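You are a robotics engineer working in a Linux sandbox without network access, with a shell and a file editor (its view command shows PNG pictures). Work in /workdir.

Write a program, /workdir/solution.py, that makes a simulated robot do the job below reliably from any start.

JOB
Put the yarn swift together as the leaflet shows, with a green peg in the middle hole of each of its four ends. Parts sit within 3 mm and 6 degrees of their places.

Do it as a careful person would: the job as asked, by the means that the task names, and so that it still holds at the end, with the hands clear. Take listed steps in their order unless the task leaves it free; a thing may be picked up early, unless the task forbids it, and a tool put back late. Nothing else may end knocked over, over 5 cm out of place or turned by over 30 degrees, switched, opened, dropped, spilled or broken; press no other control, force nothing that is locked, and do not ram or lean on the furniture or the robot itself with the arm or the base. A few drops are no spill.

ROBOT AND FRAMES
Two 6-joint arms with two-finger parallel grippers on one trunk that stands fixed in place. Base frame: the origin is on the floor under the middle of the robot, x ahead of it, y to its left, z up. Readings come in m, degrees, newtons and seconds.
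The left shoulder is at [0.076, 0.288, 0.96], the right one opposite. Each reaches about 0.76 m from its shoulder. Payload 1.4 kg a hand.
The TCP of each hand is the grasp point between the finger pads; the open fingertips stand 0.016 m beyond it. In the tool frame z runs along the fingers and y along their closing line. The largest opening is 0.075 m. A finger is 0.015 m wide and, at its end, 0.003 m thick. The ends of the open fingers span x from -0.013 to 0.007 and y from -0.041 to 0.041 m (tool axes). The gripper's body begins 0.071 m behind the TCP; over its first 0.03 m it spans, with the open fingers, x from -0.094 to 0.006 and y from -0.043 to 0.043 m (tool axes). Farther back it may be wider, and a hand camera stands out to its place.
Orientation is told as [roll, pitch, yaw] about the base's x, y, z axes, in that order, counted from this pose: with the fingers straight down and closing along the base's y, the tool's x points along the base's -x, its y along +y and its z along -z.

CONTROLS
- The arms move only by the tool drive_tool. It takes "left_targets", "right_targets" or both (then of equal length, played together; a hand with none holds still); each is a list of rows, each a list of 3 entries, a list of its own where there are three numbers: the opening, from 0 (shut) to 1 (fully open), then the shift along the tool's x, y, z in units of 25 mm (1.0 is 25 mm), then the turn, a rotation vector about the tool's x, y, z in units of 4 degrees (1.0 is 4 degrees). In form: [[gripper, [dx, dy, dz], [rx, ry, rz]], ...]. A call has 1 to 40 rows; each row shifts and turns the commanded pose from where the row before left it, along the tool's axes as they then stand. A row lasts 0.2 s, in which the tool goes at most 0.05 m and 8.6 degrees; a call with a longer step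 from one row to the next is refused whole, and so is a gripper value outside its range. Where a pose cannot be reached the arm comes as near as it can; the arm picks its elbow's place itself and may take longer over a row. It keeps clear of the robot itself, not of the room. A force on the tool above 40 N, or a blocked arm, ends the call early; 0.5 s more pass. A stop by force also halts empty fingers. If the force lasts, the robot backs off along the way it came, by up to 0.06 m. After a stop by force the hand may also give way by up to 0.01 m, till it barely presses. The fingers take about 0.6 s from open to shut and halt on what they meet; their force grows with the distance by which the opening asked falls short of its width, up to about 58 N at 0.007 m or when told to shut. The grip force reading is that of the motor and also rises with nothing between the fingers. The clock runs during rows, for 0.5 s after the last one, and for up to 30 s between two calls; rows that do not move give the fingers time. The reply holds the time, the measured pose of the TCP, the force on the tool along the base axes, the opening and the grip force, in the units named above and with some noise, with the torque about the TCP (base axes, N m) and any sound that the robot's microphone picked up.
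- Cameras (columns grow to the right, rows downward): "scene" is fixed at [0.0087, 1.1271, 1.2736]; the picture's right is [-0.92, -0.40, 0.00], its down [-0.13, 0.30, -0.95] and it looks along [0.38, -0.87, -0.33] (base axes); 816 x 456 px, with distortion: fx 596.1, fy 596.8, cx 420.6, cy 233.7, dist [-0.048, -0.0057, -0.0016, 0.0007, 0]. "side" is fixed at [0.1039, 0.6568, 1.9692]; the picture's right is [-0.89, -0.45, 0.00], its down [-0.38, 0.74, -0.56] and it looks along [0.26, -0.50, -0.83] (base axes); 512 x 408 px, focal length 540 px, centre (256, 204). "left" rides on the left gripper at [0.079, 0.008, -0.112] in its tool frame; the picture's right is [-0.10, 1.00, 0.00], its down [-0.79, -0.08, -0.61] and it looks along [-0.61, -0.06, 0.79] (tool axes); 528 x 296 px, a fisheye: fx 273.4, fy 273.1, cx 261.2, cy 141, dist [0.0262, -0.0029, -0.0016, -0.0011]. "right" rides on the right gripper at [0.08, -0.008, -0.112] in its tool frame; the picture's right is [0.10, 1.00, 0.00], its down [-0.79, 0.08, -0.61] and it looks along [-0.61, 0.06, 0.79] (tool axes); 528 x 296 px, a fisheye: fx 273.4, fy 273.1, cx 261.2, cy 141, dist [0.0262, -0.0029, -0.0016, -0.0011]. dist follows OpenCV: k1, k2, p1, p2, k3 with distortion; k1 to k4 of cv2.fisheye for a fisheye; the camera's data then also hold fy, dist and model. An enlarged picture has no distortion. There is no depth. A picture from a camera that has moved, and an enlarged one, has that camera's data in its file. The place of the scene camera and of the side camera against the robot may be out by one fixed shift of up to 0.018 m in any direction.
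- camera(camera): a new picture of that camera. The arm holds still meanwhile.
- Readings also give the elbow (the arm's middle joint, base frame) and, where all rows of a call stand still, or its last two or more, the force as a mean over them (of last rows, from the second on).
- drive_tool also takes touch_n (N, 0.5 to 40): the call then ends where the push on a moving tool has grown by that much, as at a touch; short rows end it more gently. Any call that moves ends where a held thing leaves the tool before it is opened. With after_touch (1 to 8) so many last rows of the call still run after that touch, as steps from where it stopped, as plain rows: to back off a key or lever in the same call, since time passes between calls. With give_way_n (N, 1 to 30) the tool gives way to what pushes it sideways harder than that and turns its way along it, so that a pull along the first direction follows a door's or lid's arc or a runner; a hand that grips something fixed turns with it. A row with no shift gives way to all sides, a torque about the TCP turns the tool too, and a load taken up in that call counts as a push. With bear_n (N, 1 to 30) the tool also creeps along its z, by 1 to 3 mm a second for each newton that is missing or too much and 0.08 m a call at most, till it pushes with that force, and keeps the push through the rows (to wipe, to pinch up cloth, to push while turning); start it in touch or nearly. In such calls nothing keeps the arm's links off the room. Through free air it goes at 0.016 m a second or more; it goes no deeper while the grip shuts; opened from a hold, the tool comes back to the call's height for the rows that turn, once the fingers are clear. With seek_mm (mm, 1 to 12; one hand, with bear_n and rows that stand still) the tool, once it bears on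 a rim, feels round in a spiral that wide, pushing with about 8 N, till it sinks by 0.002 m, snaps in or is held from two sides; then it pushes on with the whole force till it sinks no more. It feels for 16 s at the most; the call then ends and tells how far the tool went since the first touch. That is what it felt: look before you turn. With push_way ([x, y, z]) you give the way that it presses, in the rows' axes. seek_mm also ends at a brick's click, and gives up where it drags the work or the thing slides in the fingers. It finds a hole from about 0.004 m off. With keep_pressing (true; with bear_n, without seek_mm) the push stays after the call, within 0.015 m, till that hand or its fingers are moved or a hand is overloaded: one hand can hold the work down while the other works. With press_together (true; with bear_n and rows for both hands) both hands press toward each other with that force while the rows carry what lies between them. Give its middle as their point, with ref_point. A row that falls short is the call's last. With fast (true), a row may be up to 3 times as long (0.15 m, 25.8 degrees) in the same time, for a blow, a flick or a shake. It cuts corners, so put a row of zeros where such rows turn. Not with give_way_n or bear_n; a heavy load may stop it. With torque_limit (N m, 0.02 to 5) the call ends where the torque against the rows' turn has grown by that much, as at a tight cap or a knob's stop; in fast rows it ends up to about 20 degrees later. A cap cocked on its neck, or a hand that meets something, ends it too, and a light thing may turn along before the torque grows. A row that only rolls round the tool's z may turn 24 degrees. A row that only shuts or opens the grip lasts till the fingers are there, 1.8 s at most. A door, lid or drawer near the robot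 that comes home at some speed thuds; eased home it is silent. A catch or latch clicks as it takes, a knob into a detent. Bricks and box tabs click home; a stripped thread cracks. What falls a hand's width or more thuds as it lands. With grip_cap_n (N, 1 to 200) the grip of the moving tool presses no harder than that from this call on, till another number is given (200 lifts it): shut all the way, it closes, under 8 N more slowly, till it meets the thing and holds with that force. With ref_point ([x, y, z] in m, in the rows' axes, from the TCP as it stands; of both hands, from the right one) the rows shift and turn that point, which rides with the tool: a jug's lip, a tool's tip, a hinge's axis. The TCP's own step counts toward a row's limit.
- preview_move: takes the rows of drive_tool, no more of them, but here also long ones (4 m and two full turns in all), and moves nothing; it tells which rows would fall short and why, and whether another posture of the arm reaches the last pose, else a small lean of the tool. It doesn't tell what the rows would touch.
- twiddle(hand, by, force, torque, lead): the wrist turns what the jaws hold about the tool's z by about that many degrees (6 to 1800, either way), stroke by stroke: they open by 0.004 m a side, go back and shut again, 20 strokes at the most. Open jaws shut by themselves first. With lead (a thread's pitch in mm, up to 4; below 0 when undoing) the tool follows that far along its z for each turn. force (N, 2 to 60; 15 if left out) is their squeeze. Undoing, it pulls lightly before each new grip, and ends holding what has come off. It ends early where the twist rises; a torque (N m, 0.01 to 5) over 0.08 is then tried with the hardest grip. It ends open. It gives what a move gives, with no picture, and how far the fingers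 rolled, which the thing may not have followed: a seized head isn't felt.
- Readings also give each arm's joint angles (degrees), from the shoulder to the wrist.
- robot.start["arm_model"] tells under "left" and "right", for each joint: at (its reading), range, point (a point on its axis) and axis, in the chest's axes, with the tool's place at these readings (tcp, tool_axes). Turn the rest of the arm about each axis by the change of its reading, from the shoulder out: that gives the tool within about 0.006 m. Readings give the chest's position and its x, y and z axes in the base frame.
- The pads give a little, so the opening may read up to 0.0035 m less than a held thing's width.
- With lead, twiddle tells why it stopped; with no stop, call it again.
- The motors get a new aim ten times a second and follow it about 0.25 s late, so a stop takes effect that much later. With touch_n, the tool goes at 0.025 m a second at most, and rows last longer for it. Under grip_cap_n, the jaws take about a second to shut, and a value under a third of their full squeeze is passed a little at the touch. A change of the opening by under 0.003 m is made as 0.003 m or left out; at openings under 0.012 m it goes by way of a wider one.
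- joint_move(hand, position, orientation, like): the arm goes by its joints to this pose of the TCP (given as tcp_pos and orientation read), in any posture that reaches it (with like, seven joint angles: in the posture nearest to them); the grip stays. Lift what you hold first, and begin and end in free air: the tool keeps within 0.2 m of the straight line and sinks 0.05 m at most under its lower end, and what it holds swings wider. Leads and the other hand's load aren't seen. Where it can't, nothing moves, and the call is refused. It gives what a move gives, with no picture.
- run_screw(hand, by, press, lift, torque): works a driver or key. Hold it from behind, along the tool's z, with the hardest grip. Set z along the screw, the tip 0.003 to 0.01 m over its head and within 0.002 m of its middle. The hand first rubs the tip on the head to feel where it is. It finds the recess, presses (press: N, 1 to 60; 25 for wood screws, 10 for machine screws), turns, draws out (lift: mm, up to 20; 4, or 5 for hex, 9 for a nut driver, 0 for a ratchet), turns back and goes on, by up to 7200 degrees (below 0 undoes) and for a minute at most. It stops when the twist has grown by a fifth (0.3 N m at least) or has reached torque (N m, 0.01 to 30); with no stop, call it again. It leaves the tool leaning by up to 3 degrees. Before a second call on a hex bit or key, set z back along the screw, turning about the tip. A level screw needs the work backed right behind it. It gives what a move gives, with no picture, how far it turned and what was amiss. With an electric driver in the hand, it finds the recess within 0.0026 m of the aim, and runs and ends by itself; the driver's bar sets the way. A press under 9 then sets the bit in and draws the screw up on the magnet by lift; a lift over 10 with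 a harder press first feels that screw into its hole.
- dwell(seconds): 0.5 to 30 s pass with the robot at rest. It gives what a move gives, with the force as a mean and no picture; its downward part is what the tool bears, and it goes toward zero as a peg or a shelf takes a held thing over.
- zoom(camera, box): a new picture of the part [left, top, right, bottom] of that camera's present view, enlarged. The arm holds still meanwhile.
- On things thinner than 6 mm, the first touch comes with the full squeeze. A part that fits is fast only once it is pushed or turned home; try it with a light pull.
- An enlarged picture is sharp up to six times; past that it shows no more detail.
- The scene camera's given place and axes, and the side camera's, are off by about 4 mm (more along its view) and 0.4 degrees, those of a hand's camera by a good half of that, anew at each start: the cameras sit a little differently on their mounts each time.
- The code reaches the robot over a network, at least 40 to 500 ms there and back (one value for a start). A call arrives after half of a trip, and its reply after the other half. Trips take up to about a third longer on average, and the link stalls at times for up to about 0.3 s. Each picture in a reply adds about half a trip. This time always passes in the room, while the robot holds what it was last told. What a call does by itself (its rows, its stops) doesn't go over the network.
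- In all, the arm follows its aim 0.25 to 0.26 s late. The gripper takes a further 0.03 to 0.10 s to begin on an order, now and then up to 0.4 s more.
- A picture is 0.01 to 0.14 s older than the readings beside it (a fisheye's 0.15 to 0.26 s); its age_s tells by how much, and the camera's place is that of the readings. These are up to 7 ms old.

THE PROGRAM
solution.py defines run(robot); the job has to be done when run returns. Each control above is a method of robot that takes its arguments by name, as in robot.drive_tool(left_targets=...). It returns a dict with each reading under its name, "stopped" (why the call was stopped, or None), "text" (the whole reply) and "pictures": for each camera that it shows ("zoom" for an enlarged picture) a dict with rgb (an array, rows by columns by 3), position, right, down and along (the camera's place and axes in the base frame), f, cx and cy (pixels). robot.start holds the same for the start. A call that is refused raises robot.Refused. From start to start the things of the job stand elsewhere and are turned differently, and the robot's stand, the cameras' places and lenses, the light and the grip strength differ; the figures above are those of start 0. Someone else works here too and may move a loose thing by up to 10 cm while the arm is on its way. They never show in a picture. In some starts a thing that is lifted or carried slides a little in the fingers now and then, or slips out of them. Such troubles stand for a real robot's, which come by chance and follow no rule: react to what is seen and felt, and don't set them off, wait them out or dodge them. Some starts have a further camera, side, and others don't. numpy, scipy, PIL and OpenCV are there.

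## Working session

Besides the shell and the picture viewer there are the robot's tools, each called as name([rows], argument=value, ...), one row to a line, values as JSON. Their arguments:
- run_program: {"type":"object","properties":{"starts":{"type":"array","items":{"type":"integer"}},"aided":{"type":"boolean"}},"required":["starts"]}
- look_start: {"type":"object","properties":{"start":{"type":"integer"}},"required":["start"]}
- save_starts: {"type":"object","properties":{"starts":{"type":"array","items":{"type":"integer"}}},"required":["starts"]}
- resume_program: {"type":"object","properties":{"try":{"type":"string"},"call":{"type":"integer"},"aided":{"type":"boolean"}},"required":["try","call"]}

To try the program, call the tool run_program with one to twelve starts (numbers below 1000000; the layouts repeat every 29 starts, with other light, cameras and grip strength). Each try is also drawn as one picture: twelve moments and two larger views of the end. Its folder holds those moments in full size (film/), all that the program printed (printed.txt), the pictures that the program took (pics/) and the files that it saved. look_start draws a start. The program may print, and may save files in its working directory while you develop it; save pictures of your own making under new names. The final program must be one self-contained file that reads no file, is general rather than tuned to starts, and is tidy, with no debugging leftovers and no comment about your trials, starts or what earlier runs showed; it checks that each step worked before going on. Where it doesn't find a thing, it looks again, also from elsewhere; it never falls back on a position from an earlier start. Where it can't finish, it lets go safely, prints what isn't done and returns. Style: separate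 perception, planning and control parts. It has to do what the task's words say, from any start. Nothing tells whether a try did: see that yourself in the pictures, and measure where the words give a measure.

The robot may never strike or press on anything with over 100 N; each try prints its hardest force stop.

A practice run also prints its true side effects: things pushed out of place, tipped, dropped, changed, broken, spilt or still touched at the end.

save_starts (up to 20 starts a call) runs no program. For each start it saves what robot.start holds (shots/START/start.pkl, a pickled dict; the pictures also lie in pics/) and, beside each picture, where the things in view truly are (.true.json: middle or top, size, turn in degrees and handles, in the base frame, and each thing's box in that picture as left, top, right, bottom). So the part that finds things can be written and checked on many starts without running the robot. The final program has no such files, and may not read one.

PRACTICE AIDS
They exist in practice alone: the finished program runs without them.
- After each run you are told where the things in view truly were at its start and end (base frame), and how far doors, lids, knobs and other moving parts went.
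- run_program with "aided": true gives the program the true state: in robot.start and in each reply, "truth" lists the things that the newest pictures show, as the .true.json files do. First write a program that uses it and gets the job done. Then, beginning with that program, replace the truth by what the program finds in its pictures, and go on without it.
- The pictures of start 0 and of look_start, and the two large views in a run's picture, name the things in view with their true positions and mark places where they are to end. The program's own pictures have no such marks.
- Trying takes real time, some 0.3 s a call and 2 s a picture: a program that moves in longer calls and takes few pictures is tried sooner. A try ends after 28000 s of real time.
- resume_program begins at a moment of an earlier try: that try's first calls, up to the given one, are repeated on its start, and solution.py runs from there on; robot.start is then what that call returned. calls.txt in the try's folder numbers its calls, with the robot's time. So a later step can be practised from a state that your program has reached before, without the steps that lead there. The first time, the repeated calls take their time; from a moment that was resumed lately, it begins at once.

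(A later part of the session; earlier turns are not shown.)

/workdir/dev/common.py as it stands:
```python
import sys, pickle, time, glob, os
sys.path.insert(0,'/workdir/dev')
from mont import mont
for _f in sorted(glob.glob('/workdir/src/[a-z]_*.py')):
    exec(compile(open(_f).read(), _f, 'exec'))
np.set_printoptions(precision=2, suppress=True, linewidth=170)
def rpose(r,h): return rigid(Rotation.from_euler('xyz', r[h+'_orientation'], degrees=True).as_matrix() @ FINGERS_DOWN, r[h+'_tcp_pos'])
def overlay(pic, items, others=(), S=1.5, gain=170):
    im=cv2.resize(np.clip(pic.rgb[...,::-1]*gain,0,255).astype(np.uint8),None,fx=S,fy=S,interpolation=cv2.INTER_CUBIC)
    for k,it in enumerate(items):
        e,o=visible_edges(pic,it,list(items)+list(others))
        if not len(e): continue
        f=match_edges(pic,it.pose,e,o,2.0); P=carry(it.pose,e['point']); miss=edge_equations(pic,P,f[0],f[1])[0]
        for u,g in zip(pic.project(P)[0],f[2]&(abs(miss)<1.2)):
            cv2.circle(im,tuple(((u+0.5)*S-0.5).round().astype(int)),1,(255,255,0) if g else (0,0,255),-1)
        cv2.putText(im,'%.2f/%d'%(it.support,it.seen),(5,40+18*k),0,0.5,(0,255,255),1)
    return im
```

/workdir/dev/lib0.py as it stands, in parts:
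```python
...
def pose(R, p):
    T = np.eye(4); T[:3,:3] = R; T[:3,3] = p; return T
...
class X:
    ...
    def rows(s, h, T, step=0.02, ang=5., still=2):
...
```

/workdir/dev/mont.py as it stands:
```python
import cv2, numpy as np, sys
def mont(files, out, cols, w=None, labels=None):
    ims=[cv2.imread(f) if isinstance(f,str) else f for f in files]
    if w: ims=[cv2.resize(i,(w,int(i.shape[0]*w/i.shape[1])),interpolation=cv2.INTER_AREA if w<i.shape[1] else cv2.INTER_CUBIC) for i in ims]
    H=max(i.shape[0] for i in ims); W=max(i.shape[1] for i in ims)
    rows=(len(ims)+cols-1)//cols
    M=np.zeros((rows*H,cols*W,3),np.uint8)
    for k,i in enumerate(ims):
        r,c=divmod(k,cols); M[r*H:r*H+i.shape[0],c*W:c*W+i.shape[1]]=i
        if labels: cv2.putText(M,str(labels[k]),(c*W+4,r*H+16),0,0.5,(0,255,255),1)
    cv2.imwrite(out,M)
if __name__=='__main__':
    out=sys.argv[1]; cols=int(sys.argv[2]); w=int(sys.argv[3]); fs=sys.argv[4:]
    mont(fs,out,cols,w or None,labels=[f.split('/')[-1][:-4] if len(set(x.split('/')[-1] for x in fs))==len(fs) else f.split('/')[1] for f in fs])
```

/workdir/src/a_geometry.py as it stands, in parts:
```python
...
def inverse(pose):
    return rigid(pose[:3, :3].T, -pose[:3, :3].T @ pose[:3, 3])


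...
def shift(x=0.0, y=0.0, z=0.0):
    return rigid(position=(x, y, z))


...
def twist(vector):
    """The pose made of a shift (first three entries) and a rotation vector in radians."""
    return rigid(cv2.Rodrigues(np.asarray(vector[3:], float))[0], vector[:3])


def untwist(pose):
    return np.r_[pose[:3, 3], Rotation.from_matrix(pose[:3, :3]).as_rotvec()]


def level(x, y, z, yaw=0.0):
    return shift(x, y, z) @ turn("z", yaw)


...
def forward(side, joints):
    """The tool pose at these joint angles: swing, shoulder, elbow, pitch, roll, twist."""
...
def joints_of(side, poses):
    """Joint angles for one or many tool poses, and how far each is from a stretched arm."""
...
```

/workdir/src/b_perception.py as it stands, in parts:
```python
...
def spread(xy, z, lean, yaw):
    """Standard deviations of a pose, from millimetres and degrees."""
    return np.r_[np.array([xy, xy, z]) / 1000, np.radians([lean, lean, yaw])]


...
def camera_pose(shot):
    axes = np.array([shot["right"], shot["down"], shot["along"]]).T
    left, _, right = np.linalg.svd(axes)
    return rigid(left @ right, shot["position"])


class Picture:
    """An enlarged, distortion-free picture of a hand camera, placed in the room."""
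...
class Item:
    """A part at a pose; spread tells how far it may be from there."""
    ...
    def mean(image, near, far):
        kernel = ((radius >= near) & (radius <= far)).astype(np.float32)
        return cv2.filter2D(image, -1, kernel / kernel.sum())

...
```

View /workdir/dev/m1.png

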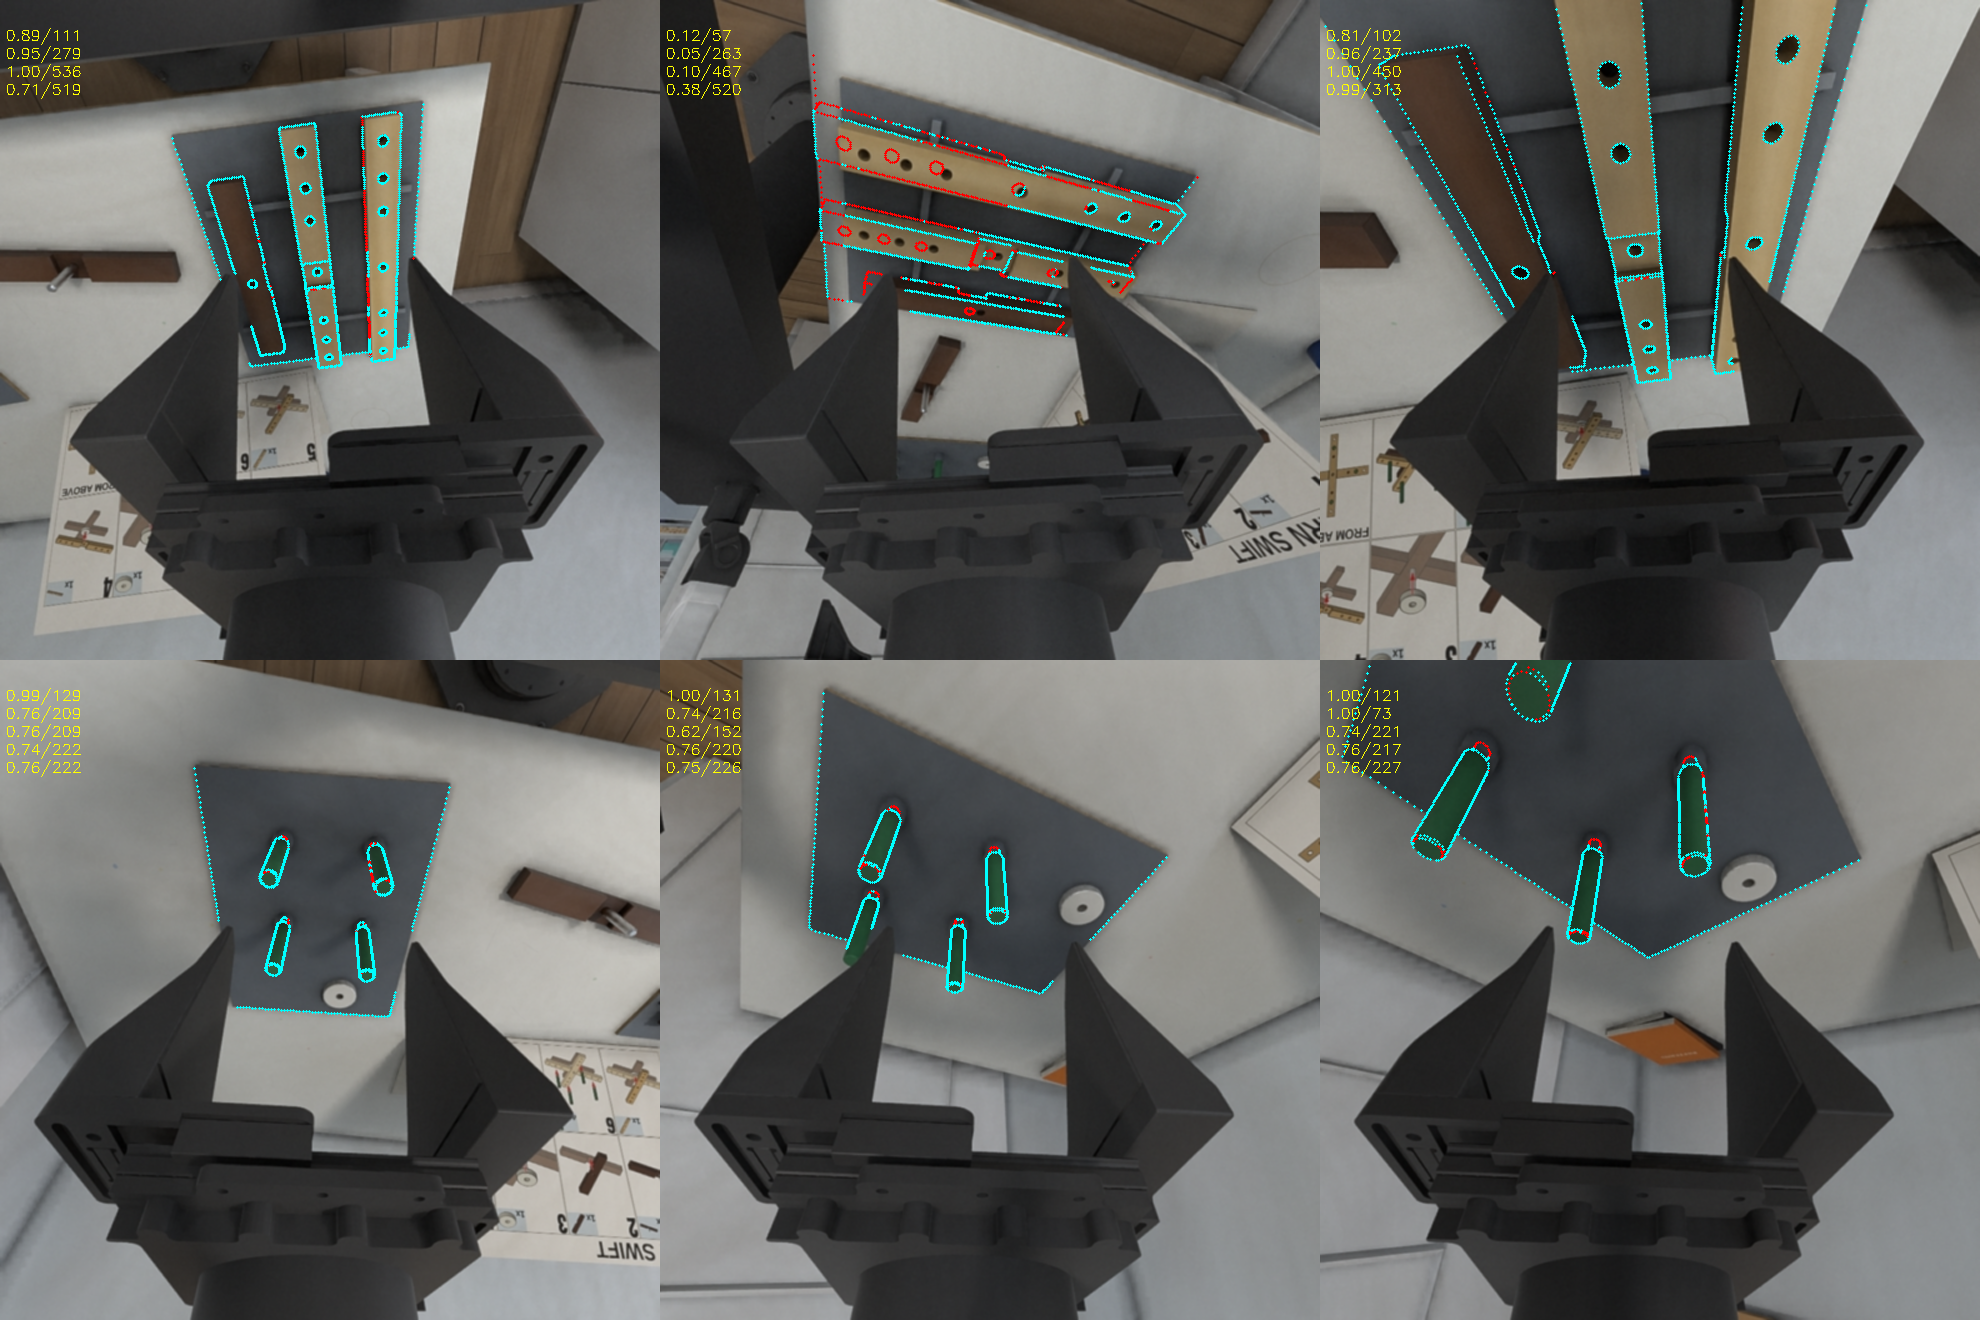

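```bash
cd /workdir; cat > dev/t5.py <<'EOF'
from common import *
out={}
def model(h,T,x):
    q=joints_of(h,T)[0]; return forward(h,q+x[:6])@shift(*x[6:9]/1000)
def solve(h,rows,W,sag=False):
    def res(x):
        G=W@twist(np.r_[x[9:11]/1000,0,0,0,np.radians(x[11])])@inverse(W); r=[]
        for T,Tt in rows:
            xx=x.copy()
            if sag:
                q=np.radians(joints_of(h,T)[0]); xx[1]+=x[12]*np.sin(q[1]); xx[2]+=x[13]*np.sin(q[1]+q[2]); xx[3]+=x[14]*np.sin(q[1]+q[2]+q[3])
            d=untwist(inverse(G@Tt)@model(h,T,xx)); r.append(np.r_[d[:3]*1000/1.0,np.degrees(d[3:])/0.2])
        return np.r_[np.concatenate(r),x[:6]/4,x[6:9]/2,x[9:11]/0.4,x[11]/0.4,x[12:]/2]
    r=least_squares(res,np.zeros(15),loss='soft_l1'); return r.x,res(r.x)[:6*len(rows)].reshape(-1,6)*[1,1,1,.2,.2,.2]
for s in (2,10,12):
    D=pickle.load(open(f'runs/007_start{s}/log.pkl','rb')); tr=D['start']['truth']
    for h,name in (('left','swift bar board'),('right','swift peg board')):
        t=[t for t in tr if t['name']==name][0]; W=level(*t['centre'][:2],TABLE+0.006,t['yaw']+90)
        x=np.zeros(15); rows=[]; gains=None; mounts=[]
        for k,l in enumerate([l for l in D['log'] if l['cam']==h]):
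            T=rpose(l['read'],h); cam=camera_pose(l['pic']); mount=inverse(T)@cam; B=model(h,T,x); mounts.append(mount[:3,3]*1000)
            pic=Picture(l['pic'],B@mount,B,0.075,gains); gains=pic.gains
            if h=='left':
                parts=[Item(S,W@shift(0,y,0.017),spread(0.3,0.2,0.1,0.1)) for S,y in ((FOOT,-0.08),(LOWER_ARM,0),(UPPER_ARM_BAR,0.08))]
            else:
                parts=[Item(PEG,level(*t['centre'][:2],TABLE+SOCKET_TOP),spread(0.7,0.2,0.5,0.01)) for t in tr if 'yarn peg' in t['name']]
            items=[Item(BOARD,W,spread(.01,.01,.01,.01))]+parts
            M=np.eye(4)
            if k==0: r=fit(pic,items[:1],spread(20,20,4,4),others=parts,reach=0.04); M=r[0].pose@inverse(W)
            r=fit(pic,[Item(i.shape,M@i.pose,i.spread) for i in items],spread(20,20,4,4),reach=0.012)
            if np.mean([i.support for i in r])>0.6: rows.append((T,W@inverse(r[0].pose)@B)); x,_=solve(h,rows,W)
        print(s,h,len(rows),'mount',np.mean(mounts,0),np.std(mounts,0))
        for sag in (False,True):
            x,res=solve(h,rows,W,sag); print('  x',x,'rms',np.sqrt((res**2).mean(0)))
        if s==12 and h=='left': print(res)
EOF
python3 dev/t5.py
```

```text
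2 left 12 mount [  79.89    8.24 -110.96] [0.36 0.22 0.25]
  x [-1.09  0.86 -0.79  1.82  1.51 -0.68  0.25 -1.52 -4.83 -0.98 -0.11  0.09  0.    0.    0.  ] rms [1.02 1.44 1.43 0.31 0.33 0.1 ]
  x [-1.1   0.9  -0.46  2.04  1.51 -0.79  0.44 -1.4  -3.26 -0.76 -0.09 -0.02 -0.08 -0.75  0.8 ] rms [0.79 1.18 1.36 0.37 0.33 0.1 ]
2 right 5 mount [  79.53   -7.75 -111.79] [0.15 0.18 0.23]
  x [ 0.48 -2.89  2.43 -6.53 -0.31 -1.75 16.61 -2.96  1.19  0.18  0.03  0.13  0.    0.    0.  ] rms [1.61 0.95 5.54 0.06 0.09 0.19]
  x [ 0.62 -3.89  0.11 -6.17 -0.35 -1.95 16.64 -3.65  0.81  0.17  0.03  0.07  3.03  1.87  2.19] rms [0.93 1.02 3.02 0.14 0.32 0.19]
10 left 12 mount [  79.47    7.48 -110.65] [0.35 0.44 0.16]
  x [-1.04  0.28 -0.09  0.63  3.19  0.62 -4.26  0.44  0.66 -0.5   0.15 -0.78  0.    0.    0.  ] rms [0.48 0.94 0.94 0.28 0.32 0.13]
  x [-1.07  0.24 -0.31  0.66  3.21  0.65 -4.31  0.48  1.08 -0.47  0.14 -0.77  0.11  0.17  0.55] rms [0.41 0.8  0.99 0.3  0.32 0.12]
10 right 10 mount [  79.4    -7.95 -111.84] [0.17 0.15 0.12]
  x [ 0.47 -1.68  1.71 -2.18 -0.95  2.46  3.11 -0.06  2.38  0.35 -0.13  0.15  0.    0.    0.  ] rms [1.09 1.08 1.8  0.11 0.14 0.1 ]
  x [ 0.47 -1.85  1.02 -2.18 -0.94  2.49  3.02 -0.19  2.52  0.31 -0.13  0.18  1.03  0.71  0.52] rms [1.09 1.12 1.33 0.09 0.14 0.1 ]
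12 left 12 mount [  80.33    8.03 -110.78] [0.28 0.44 0.21]
  x [-0.17 -0.74  0.62 -1.05  0.14 -2.34  2.31  1.05 -6.21  0.71 -0.02  0.31  0.    0.    0.  ] rms [0.73 0.69 0.88 0.17 0.17 0.1 ]
  x [-0.19 -0.94  0.29 -1.02  0.14 -2.34  2.23  1.21 -5.73  0.52 -0.02  0.29  0.61  0.34  0.77] rms [0.72 0.74 0.59 0.18 0.15 0.1 ]
[[ 0.14 -0.06  0.41 -0.04 -0.01 -0.12]
 [-0.54  0.95  0.09  0.4   0.19  0.01]
 [-1.18 -1.15 -1.41 -0.43  0.32 -0.  ]
 [-1.    0.71 -0.62  0.02  0.2   0.08]
 [ 0.88 -1.03  0.22 -0.01  0.    0.12]
 [-1.28 -0.2   0.44 -0.13  0.29  0.13]
 [ 0.6   0.02  0.37 -0.02 -0.04 -0.02]
 [-0.2  -0.39  0.09  0.07  0.09  0.03]
 [ 0.54  1.07 -0.53 -0.02  0.04 -0.05]
 [-0.01 -0.97 -0.18 -0.06  0.    0.1 ]
 [ 0.54  0.66  0.86  0.13 -0.05 -0.22]
 [ 0.32 -0.05  0.32 -0.02  0.02 -0.09]]
12 right 10 mount [  79.64   -7.68 -111.86] [0.21 0.17 0.13]
  x [-0.34 -2.25  2.67 -3.86  1.61  2.67  2.02 -0.8   1.58  0.79 -0.02 -0.22  0.    0.    0.  ] rms [1.48 2.21 3.15 0.12 0.19 0.19]
  x [-0.29 -2.71  1.72 -3.91  1.58  2.5   1.79 -0.87  1.47  0.51 -0.01 -0.34  1.42  1.08  0.77] rms [1.37 2.37 2.39 0.1  0.22 0.19]
```

```bash
cd /workdir; ls; ls src dev runs; wc -l src/*.py dev/*.py; cat src/a_geometry.py
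```

```text
dev
pics
runs
shots
solution.py
src
start0
summ.py
dev:
col.py
common.py
e1.py
e2.py
e3.py
err.pkl
fit0.py
kin0.py
lib0.py
m1.png
m2.png
mont.py
t1.py
t2.py
t3.py
t4.py
t5.py

runs:
002_start0
004_start0
005_start0
006_start0
007_start10
007_start12
007_start2

src:
a_geometry.py
b_perception.py
  332 src/a_geometry.py
  294 src/b_perception.py
   21 dev/col.py
   17 dev/common.py
   16 dev/e1.py
   19 dev/e2.py
   18 dev/e3.py
   69 dev/fit0.py
   29 dev/kin0.py
   58 dev/lib0.py
   14 dev/mont.py
   26 dev/t1.py
   41 dev/t2.py
   24 dev/t3.py
   29 dev/t4.py
   35 dev/t5.py
 1042 total
"""Builds the yarn swift: base, cross foot, bearing disc, two arms, four pegs.

Every part is located by fitting its edge model to a hand camera's picture. The part in
the hand and the place where it belongs are measured in the same picture, so the arm's own
errors drop out. Lengths are in metres, angles in degrees unless a name says otherwise.
"""
import itertools
from dataclasses import dataclass, field

import cv2
import numpy as np
from scipy.optimize import least_squares
from scipy.spatial.transform import Rotation

# ======================================================================================
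# Geometry
# ======================================================================================

UP = np.array([0.0, 0.0, 1.0])
FINGERS_DOWN = np.diag([-1.0, 1.0, -1.0])


def rigid(rotation=np.eye(3), position=(0.0, 0.0, 0.0)):
    pose = np.eye(4)
    pose[:3, :3], pose[:3, 3] = rotation, position
    return pose


def inverse(pose):
    return rigid(pose[:3, :3].T, -pose[:3, :3].T @ pose[:3, 3])


def carry(pose, points):
    """The points, given in the pose's frame, in the frame that the pose is given in."""
    return np.asarray(points, float) @ pose[:3, :3].T + pose[:3, 3]


def shift(x=0.0, y=0.0, z=0.0):
    return rigid(position=(x, y, z))


def turn(axis, degrees):
    vector = np.zeros(3)
    vector["xyz".index(axis)] = np.radians(degrees)
    return rigid(cv2.Rodrigues(vector)[0])


def twist(vector):
    """The pose made of a shift (first three entries) and a rotation vector in radians."""
    return rigid(cv2.Rodrigues(np.asarray(vector[3:], float))[0], vector[:3])


def untwist(pose):
    return np.r_[pose[:3, 3], Rotation.from_matrix(pose[:3, :3]).as_rotvec()]


def level(x, y, z, yaw=0.0):
    return shift(x, y, z) @ turn("z", yaw)


def raised(pose, height):
    return shift(z=height) @ pose


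def pointing(tilt):
    """A tool frame whose fingers lean from straight down toward +x by tilt."""
    return turn("y", -tilt) @ rigid(FINGERS_DOWN)


def yaw_of(pose):
    return np.degrees(np.arctan2(pose[1, 0], pose[0, 0]))


def lean_of(pose):
    """The angle between the pose's z axis and the vertical, either way up."""
    return np.degrees(np.arccos(min(1.0, abs(pose[2, 2]))))


def wrap(angle, period=360.0):
    return (angle + period / 2) % period - period / 2


def unit(vectors):
    vectors = np.asarray(vectors, float)
    return vectors / (np.linalg.norm(vectors, axis=-1, keepdims=True) + 1e-12)


def apart(first, second):
    """Distance and angle between two poses."""
    step = untwist(inverse(first) @ second)
    return np.linalg.norm(step[:3]), np.degrees(np.linalg.norm(step[3:]))


def between(first, second, share):
    return first @ twist(share * untwist(inverse(first) @ second))


def aligned(pose, axis):
    """The pose turned the shortest way about its origin so that its z lies along axis."""
    cross = np.cross(pose[:3, 2], axis)
    angle = np.arctan2(np.linalg.norm(cross), pose[:3, 2] @ axis)
    return rigid(cv2.Rodrigues(unit(cross) * angle)[0] @ pose[:3, :3], pose[:3, 3])


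# ======================================================================================
# The robot
# ======================================================================================

ARM_ROOT = {"left": np.array([0.06, 0.3, 0.96]), "right": np.array([0.06, -0.3, 0.96])}
SHOULDER_OUT, UPPER_ARM, FOREARM, WRIST_DROP = 0.02, 0.264, (0.245, 0.06), 0.074
TCP_FROM_WRIST = np.array([-0.044, 0.0, -0.1662])
JOINT_RANGE = np.array([[-140, 140], [-88, 118], [16, 175], [-88, 88], [-88, 88], [-118, 118]])
FULL_OPENING = 0.075


def forward(side, joints):
    """The tool pose at these joint angles: swing, shoulder, elbow, pitch, roll, twist."""
    swing, shoulder, elbow, pitch, roll, spin = joints
    return (level(*ARM_ROOT[side], swing) @ shift(SHOULDER_OUT) @ turn("y", shoulder)
            @ shift(z=UPPER_ARM) @ turn("y", elbow - 90) @ shift(FOREARM[0], 0, FOREARM[1])
            @ turn("y", pitch - 90) @ shift(z=-WRIST_DROP) @ turn("x", roll) @ turn("z", spin)
            @ rigid(FINGERS_DOWN, TCP_FROM_WRIST))


def joints_of(side, poses):
    """Joint angles for one or many tool poses, and how far each is from a stretched arm."""
    hand = poses[..., :3, :3] @ FINGERS_DOWN
    wrist = poses[..., :3, 3] - hand @ TCP_FROM_WRIST - ARM_ROOT[side]
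    swing = np.arctan2(wrist[..., 1], wrist[..., 0])
    c, s = np.cos(swing), np.sin(swing)
    outward = c[..., None] * hand[..., 0, :] + s[..., None] * hand[..., 1, :]
    across = c[..., None] * hand[..., 1, :] - s[..., None] * hand[..., 0, :]
    slope = np.arctan2(outward[..., 2], hand[..., 2, 2])
    roll = np.arcsin(np.clip(-across[..., 2], -1, 1))
    spin = np.arctan2(across[..., 0], across[..., 1])
    out = np.hypot(wrist[..., 0], wrist[..., 1]) - SHOULDER_OUT + WRIST_DROP * np.sin(slope)
    up = wrist[..., 2] + WRIST_DROP * np.cos(slope)
    span, forearm = np.hypot(out, up), np.hypot(*FOREARM)
    bend = np.arccos(np.clip((span**2 - UPPER_ARM**2 - forearm**2) / (2 * UPPER_ARM * forearm), -1, 1))
    shoulder = np.arctan2(out, up) - np.arctan2(forearm * np.sin(bend), UPPER_ARM + forearm * np.cos(bend))
    elbow = bend + np.arctan2(FOREARM[1], FOREARM[0])
    joints = np.stack([swing, shoulder, elbow, np.pi + slope - shoulder - elbow, roll, spin], axis=-1)
    return np.degrees(joints), UPPER_ARM + forearm - span


def reach_margin(side, poses):
    """The least room, in degrees, that any joint has left over all the poses."""
    joints, slack = joints_of(side, np.asarray(poses))
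    room = np.minimum(joints - JOINT_RANGE[:, 0], JOINT_RANGE[:, 1] - joints).min(axis=-1)
    return float(np.min(np.where(slack < 0, -10 + 500 * slack, room)))


# A finger's cross-sections along the tool's z: (z, rear x, front x, thickness).
FINGER_SECTIONS = [(0.016, -0.013, 0.005, 0.003), (0.0, -0.022, 0.006, 0.007),
                   (-0.02, -0.036, 0.006, 0.014), (-0.058, -0.08, 0.006, 0.029),
                   (-0.075, -0.094, 0.006, 0.029)]
PALM = ((-0.094, -0.048, -0.2), (0.006, 0.048, -0.064))


def corners(low, high):
    return np.array(list(itertools.product(*zip(low, high))), float)


def gripper_hulls(opening):
    """Convex pieces of the gripper in the tool frame, each as its corner points."""
    hulls = [corners(*PALM)]
    for sign in (-1, 1):
        rings = [[(x, sign * (opening / 2 + y), z) for x in (rear, front) for y in (0, thick)]
                 for z, rear, front, thick in FINGER_SECTIONS]
        hulls += [np.array(a + b) for a, b in zip(rings, rings[1:])]
    return hulls


# ======================================================================================
# The parts
# ======================================================================================

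TABLE = 0.74
BAR_WIDTH, BAR_HEIGHT, NOTCH_WIDTH, NOTCH_BEVEL = 0.034, 0.018, 0.0346, 0.0015
FOOT_LENGTH, ARM_LENGTH = 0.24, 0.32
BORE_RADIUS, HOLE_RADIUS, HOLE_OFFSETS = 0.0053, 0.005, (0.07, 0.105, 0.14)
PIN_RADIUS, PIN_TOP, PIN_BEVEL = 0.005, 0.051, 0.002
DISC_RADIUS, DISC_HEIGHT, DISC_BEVEL = 0.024, 0.012, 0.001
PEG_RADIUS, PEG_LENGTH, TENON_RADIUS, TENON_LENGTH = 0.008, 0.085, 0.0047, 0.017
BOARD_SIZE, RAIL_TOP, SOCKET_TOP = (0.33, 0.25, 0.006), 0.014, 0.024

WOOD, DARK, GREEN, WHITE, SLATE, STEEL = range(6)
EDGE = np.dtype([("point", float, 3), ("tangent", float, 3), ("face", float, 3),
                 ("other_face", float, 3), ("colour", int), ("hole", bool)])


def edge_samples(points, tangents, face, other_face, colour, hole=False):
    samples = np.zeros(len(points), EDGE)
    for name, value in zip(EDGE.names, (points, tangents, face, other_face, colour, hole)):
        samples[name] = value
    return samples


def straight_edge(start, end, face, other_face, colour, spacing=0.002):
    start, run = np.asarray(start, float), np.subtract(end, start)
    count = max(1, round(np.linalg.norm(run) / spacing))
    shares = (np.arange(count)[:, None] + 0.5) / count
    return edge_samples(start + shares * run, unit(run), face, other_face, colour)


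def round_edge(centre, radius, face, other_face, colour, hole=False):
    """A circle about z; each of its two faces is given as (radial, axial) normal."""
    count = int(np.clip(radius / 0.00025, 20, 72))
    angles = (np.arange(count) + 0.5) * 2 * np.pi / count
    radial = np.c_[np.cos(angles), np.sin(angles), 0 * angles]
    normals = [unit(out * radial + up * UP) for out, up in (face, other_face)]
    return edge_samples(centre + radius * radial, np.cross(UP, radial), *normals, colour, hole)


def hole_rims(x, radius, bottom, top, colour):
    return [round_edge((x, 0, z), radius, (0, way), (-1, 0), colour, hole=True)
            for z, way in ((bottom, -1), (top, 1))]


@dataclass
class Shape:
    """Sharp edges, and the solids (boxes, and cylinders about z) that a part is made of."""
    colour: int
    edges: np.ndarray
    boxes: list = field(default_factory=list)        # (low corner, high corner)
    cylinders: list = field(default_factory=list)    # (radius, bottom, top, colour)

    def bounds(self):
        return self.edges["point"].min(axis=0), self.edges["point"].max(axis=0)

    def outline(self, eye):
        """The edges, with the lines at which the cylinders curve out of sight."""
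        pieces, distance = [self.edges], np.hypot(eye[0], eye[1])
        toward = unit([eye[0], eye[1], 0.0])
        for (radius, bottom, top, colour), sign in itertools.product(self.cylinders, (-1, 1)):
            if distance > radius:
                share = radius / distance
                out = share * toward + sign * np.sqrt(1 - share**2) * np.cross(UP, toward)
                pieces.append(straight_edge(radius * out + bottom * UP, radius * out + top * UP,
                                            unit(out + 0.2 * toward), unit(out - 0.2 * toward),
                                            colour, spacing=0.001))
        return np.concatenate(pieces)

    def hides(self, points, eye):
        """Whether the sight line from each point to the eye passes through the part."""
        rays = eye - points
        rays[abs(rays) < 1e-9] = 1e-9
        hidden = np.zeros(len(points), bool)
        for low, high in self.boxes:
            a, b = (low - points) / rays, (high - points) / rays
            enter, leave = np.minimum(a, b).max(axis=1), np.maximum(a, b).min(axis=1)
            hidden |= (leave > np.maximum(enter, 0)) & (enter < 1)
        for radius, bottom, top, _ in self.cylinders:
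            square = (rays[:, :2]**2).sum(axis=1)
            middle = -(points[:, :2] * rays[:, :2]).sum(axis=1) / square
            half = middle**2 - ((points[:, :2]**2).sum(axis=1) - radius**2) / square
            root = np.sqrt(np.maximum(half, 0))
            a, b = (bottom - points[:, 2]) / rays[:, 2], (top - points[:, 2]) / rays[:, 2]
            enter = np.maximum(middle - root, np.minimum(a, b))
            leave = np.minimum(middle + root, np.maximum(a, b))
            hidden |= (half > 0) & (leave > np.maximum(enter, 0)) & (enter < 1)
        return hidden


def bar_shape(length, colour, notch_up, holes=(), pin=False):
    """A bar along x with a half-lap notch; the origin is the middle of the notch's floor."""
    w, h, n, b = BAR_WIDTH / 2, BAR_HEIGHT / 2, NOTCH_WIDTH / 2, NOTCH_BEVEL
    way, end = (1 if notch_up else -1), length / 2
    half = [(end, -h), (end, h), (n + b, h), (n, h - b), (n, 0)]
    profile = np.array([(x, 0, way * z) for x, z in half + [(-x, z) for x, z in half[::-1]]])
    runs = np.roll(profile, -1, axis=0) - profile
    normals = way * unit(np.cross((0, 1, 0), runs))
    edges, side = [], np.array([0, w, 0])
    for i, (point, run, normal) in enumerate(zip(profile, runs, normals)):
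        edges += [straight_edge(point + s * side, point + run + s * side, normal, (0, s, 0), colour)
                  for s in (-1, 1)]
        if point[2] != 0:
            edges.append(straight_edge(point - side, point + side, normals[i - 1], normal, colour))
    for x in holes:
        edges += hole_rims(x, HOLE_RADIUS, -h, h, colour) + hole_rims(-x, HOLE_RADIUS, -h, h, colour)
    cylinders = []
    if pin:
        cylinders = [(PIN_RADIUS, 0.0, PIN_TOP - PIN_BEVEL, STEEL)]
        edges += [round_edge((0, 0, PIN_TOP - PIN_BEVEL), PIN_RADIUS, (1, 1), (1, 0), STEEL),
                  round_edge((0, 0, PIN_TOP), PIN_RADIUS - PIN_BEVEL, (0, 1), (1, 1), STEEL)]
    else:
        edges += hole_rims(0.0, BORE_RADIUS, *sorted((0.0, -way * h)), colour)
    blocks = [(-end, end, -h, 0), (n + b, end, 0, h), (-end, -n - b, 0, h),
              (n, n + b, 0, h - b), (-n - b, -n, 0, h - b)]
    boxes = [(np.array([x0, -w, min(way * z0, way * z1)]), np.array([x1, w, max(way * z0, way * z1)]))
             for x0, x1, z0, z1 in blocks]
    return Shape(colour, np.concatenate(edges), boxes, cylinders)


def disc_shape():
    """The bearing disc about z; the origin is its middle."""
    h, b, edges = DISC_HEIGHT / 2, DISC_BEVEL, []
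    for way in (-1, 1):
        edges += [round_edge((0, 0, way * h), DISC_RADIUS - b, (0, way), (1, way), WHITE),
                  round_edge((0, 0, way * (h - b)), DISC_RADIUS, (1, way), (1, 0), WHITE),
                  round_edge((0, 0, way * (h - b)), BORE_RADIUS, (0, way), (-1, 0), WHITE, hole=True)]
    return Shape(WHITE, np.concatenate(edges), cylinders=[(DISC_RADIUS, b - h, h - b, WHITE)])


def peg_shape():
    """A peg along z; the origin is the middle of its shoulder, with the tenon below."""
    b, tip = 0.001, 0.0015
    edges = [round_edge((0, 0, PEG_LENGTH), PEG_RADIUS - b, (0, 1), (1, 1), GREEN),
             round_edge((0, 0, PEG_LENGTH - b), PEG_RADIUS, (1, 1), (1, 0), GREEN),
             round_edge((0, 0, 0), PEG_RADIUS, (0, -1), (1, 0), GREEN),
             round_edge((0, 0, tip - TENON_LENGTH), TENON_RADIUS, (1, -1), (1, 0), WOOD),
             round_edge((0, 0, -TENON_LENGTH), TENON_RADIUS - tip, (0, -1), (1, -1), WOOD)]
    return Shape(GREEN, np.concatenate(edges), cylinders=[(PEG_RADIUS, 0.0, PEG_LENGTH - b, GREEN),
                                                          (TENON_RADIUS, tip - TENON_LENGTH, 0.0, WOOD)])


def board_shape():
    """The slate-coloured top of a parts board; the origin is its middle."""
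    x, y = BOARD_SIZE[0] / 2, BOARD_SIZE[1] / 2
    ring = np.array([(x, y, 0), (-x, y, 0), (-x, -y, 0), (x, -y, 0)])
    edges = [straight_edge(a, b, UP, unit(a + b), SLATE, spacing=0.005)
             for a, b in zip(ring, np.roll(ring, -1, axis=0))]
    return Shape(SLATE, np.concatenate(edges))


BASE = bar_shape(FOOT_LENGTH, DARK, True, pin=True)
FOOT = bar_shape(FOOT_LENGTH, DARK, False)
LOWER_ARM = bar_shape(ARM_LENGTH, WOOD, True, HOLE_OFFSETS)
UPPER_ARM_BAR = bar_shape(ARM_LENGTH, WOOD, False, HOLE_OFFSETS)
DISC, PEG, BOARD = disc_shape(), peg_shape(), board_shape()
```

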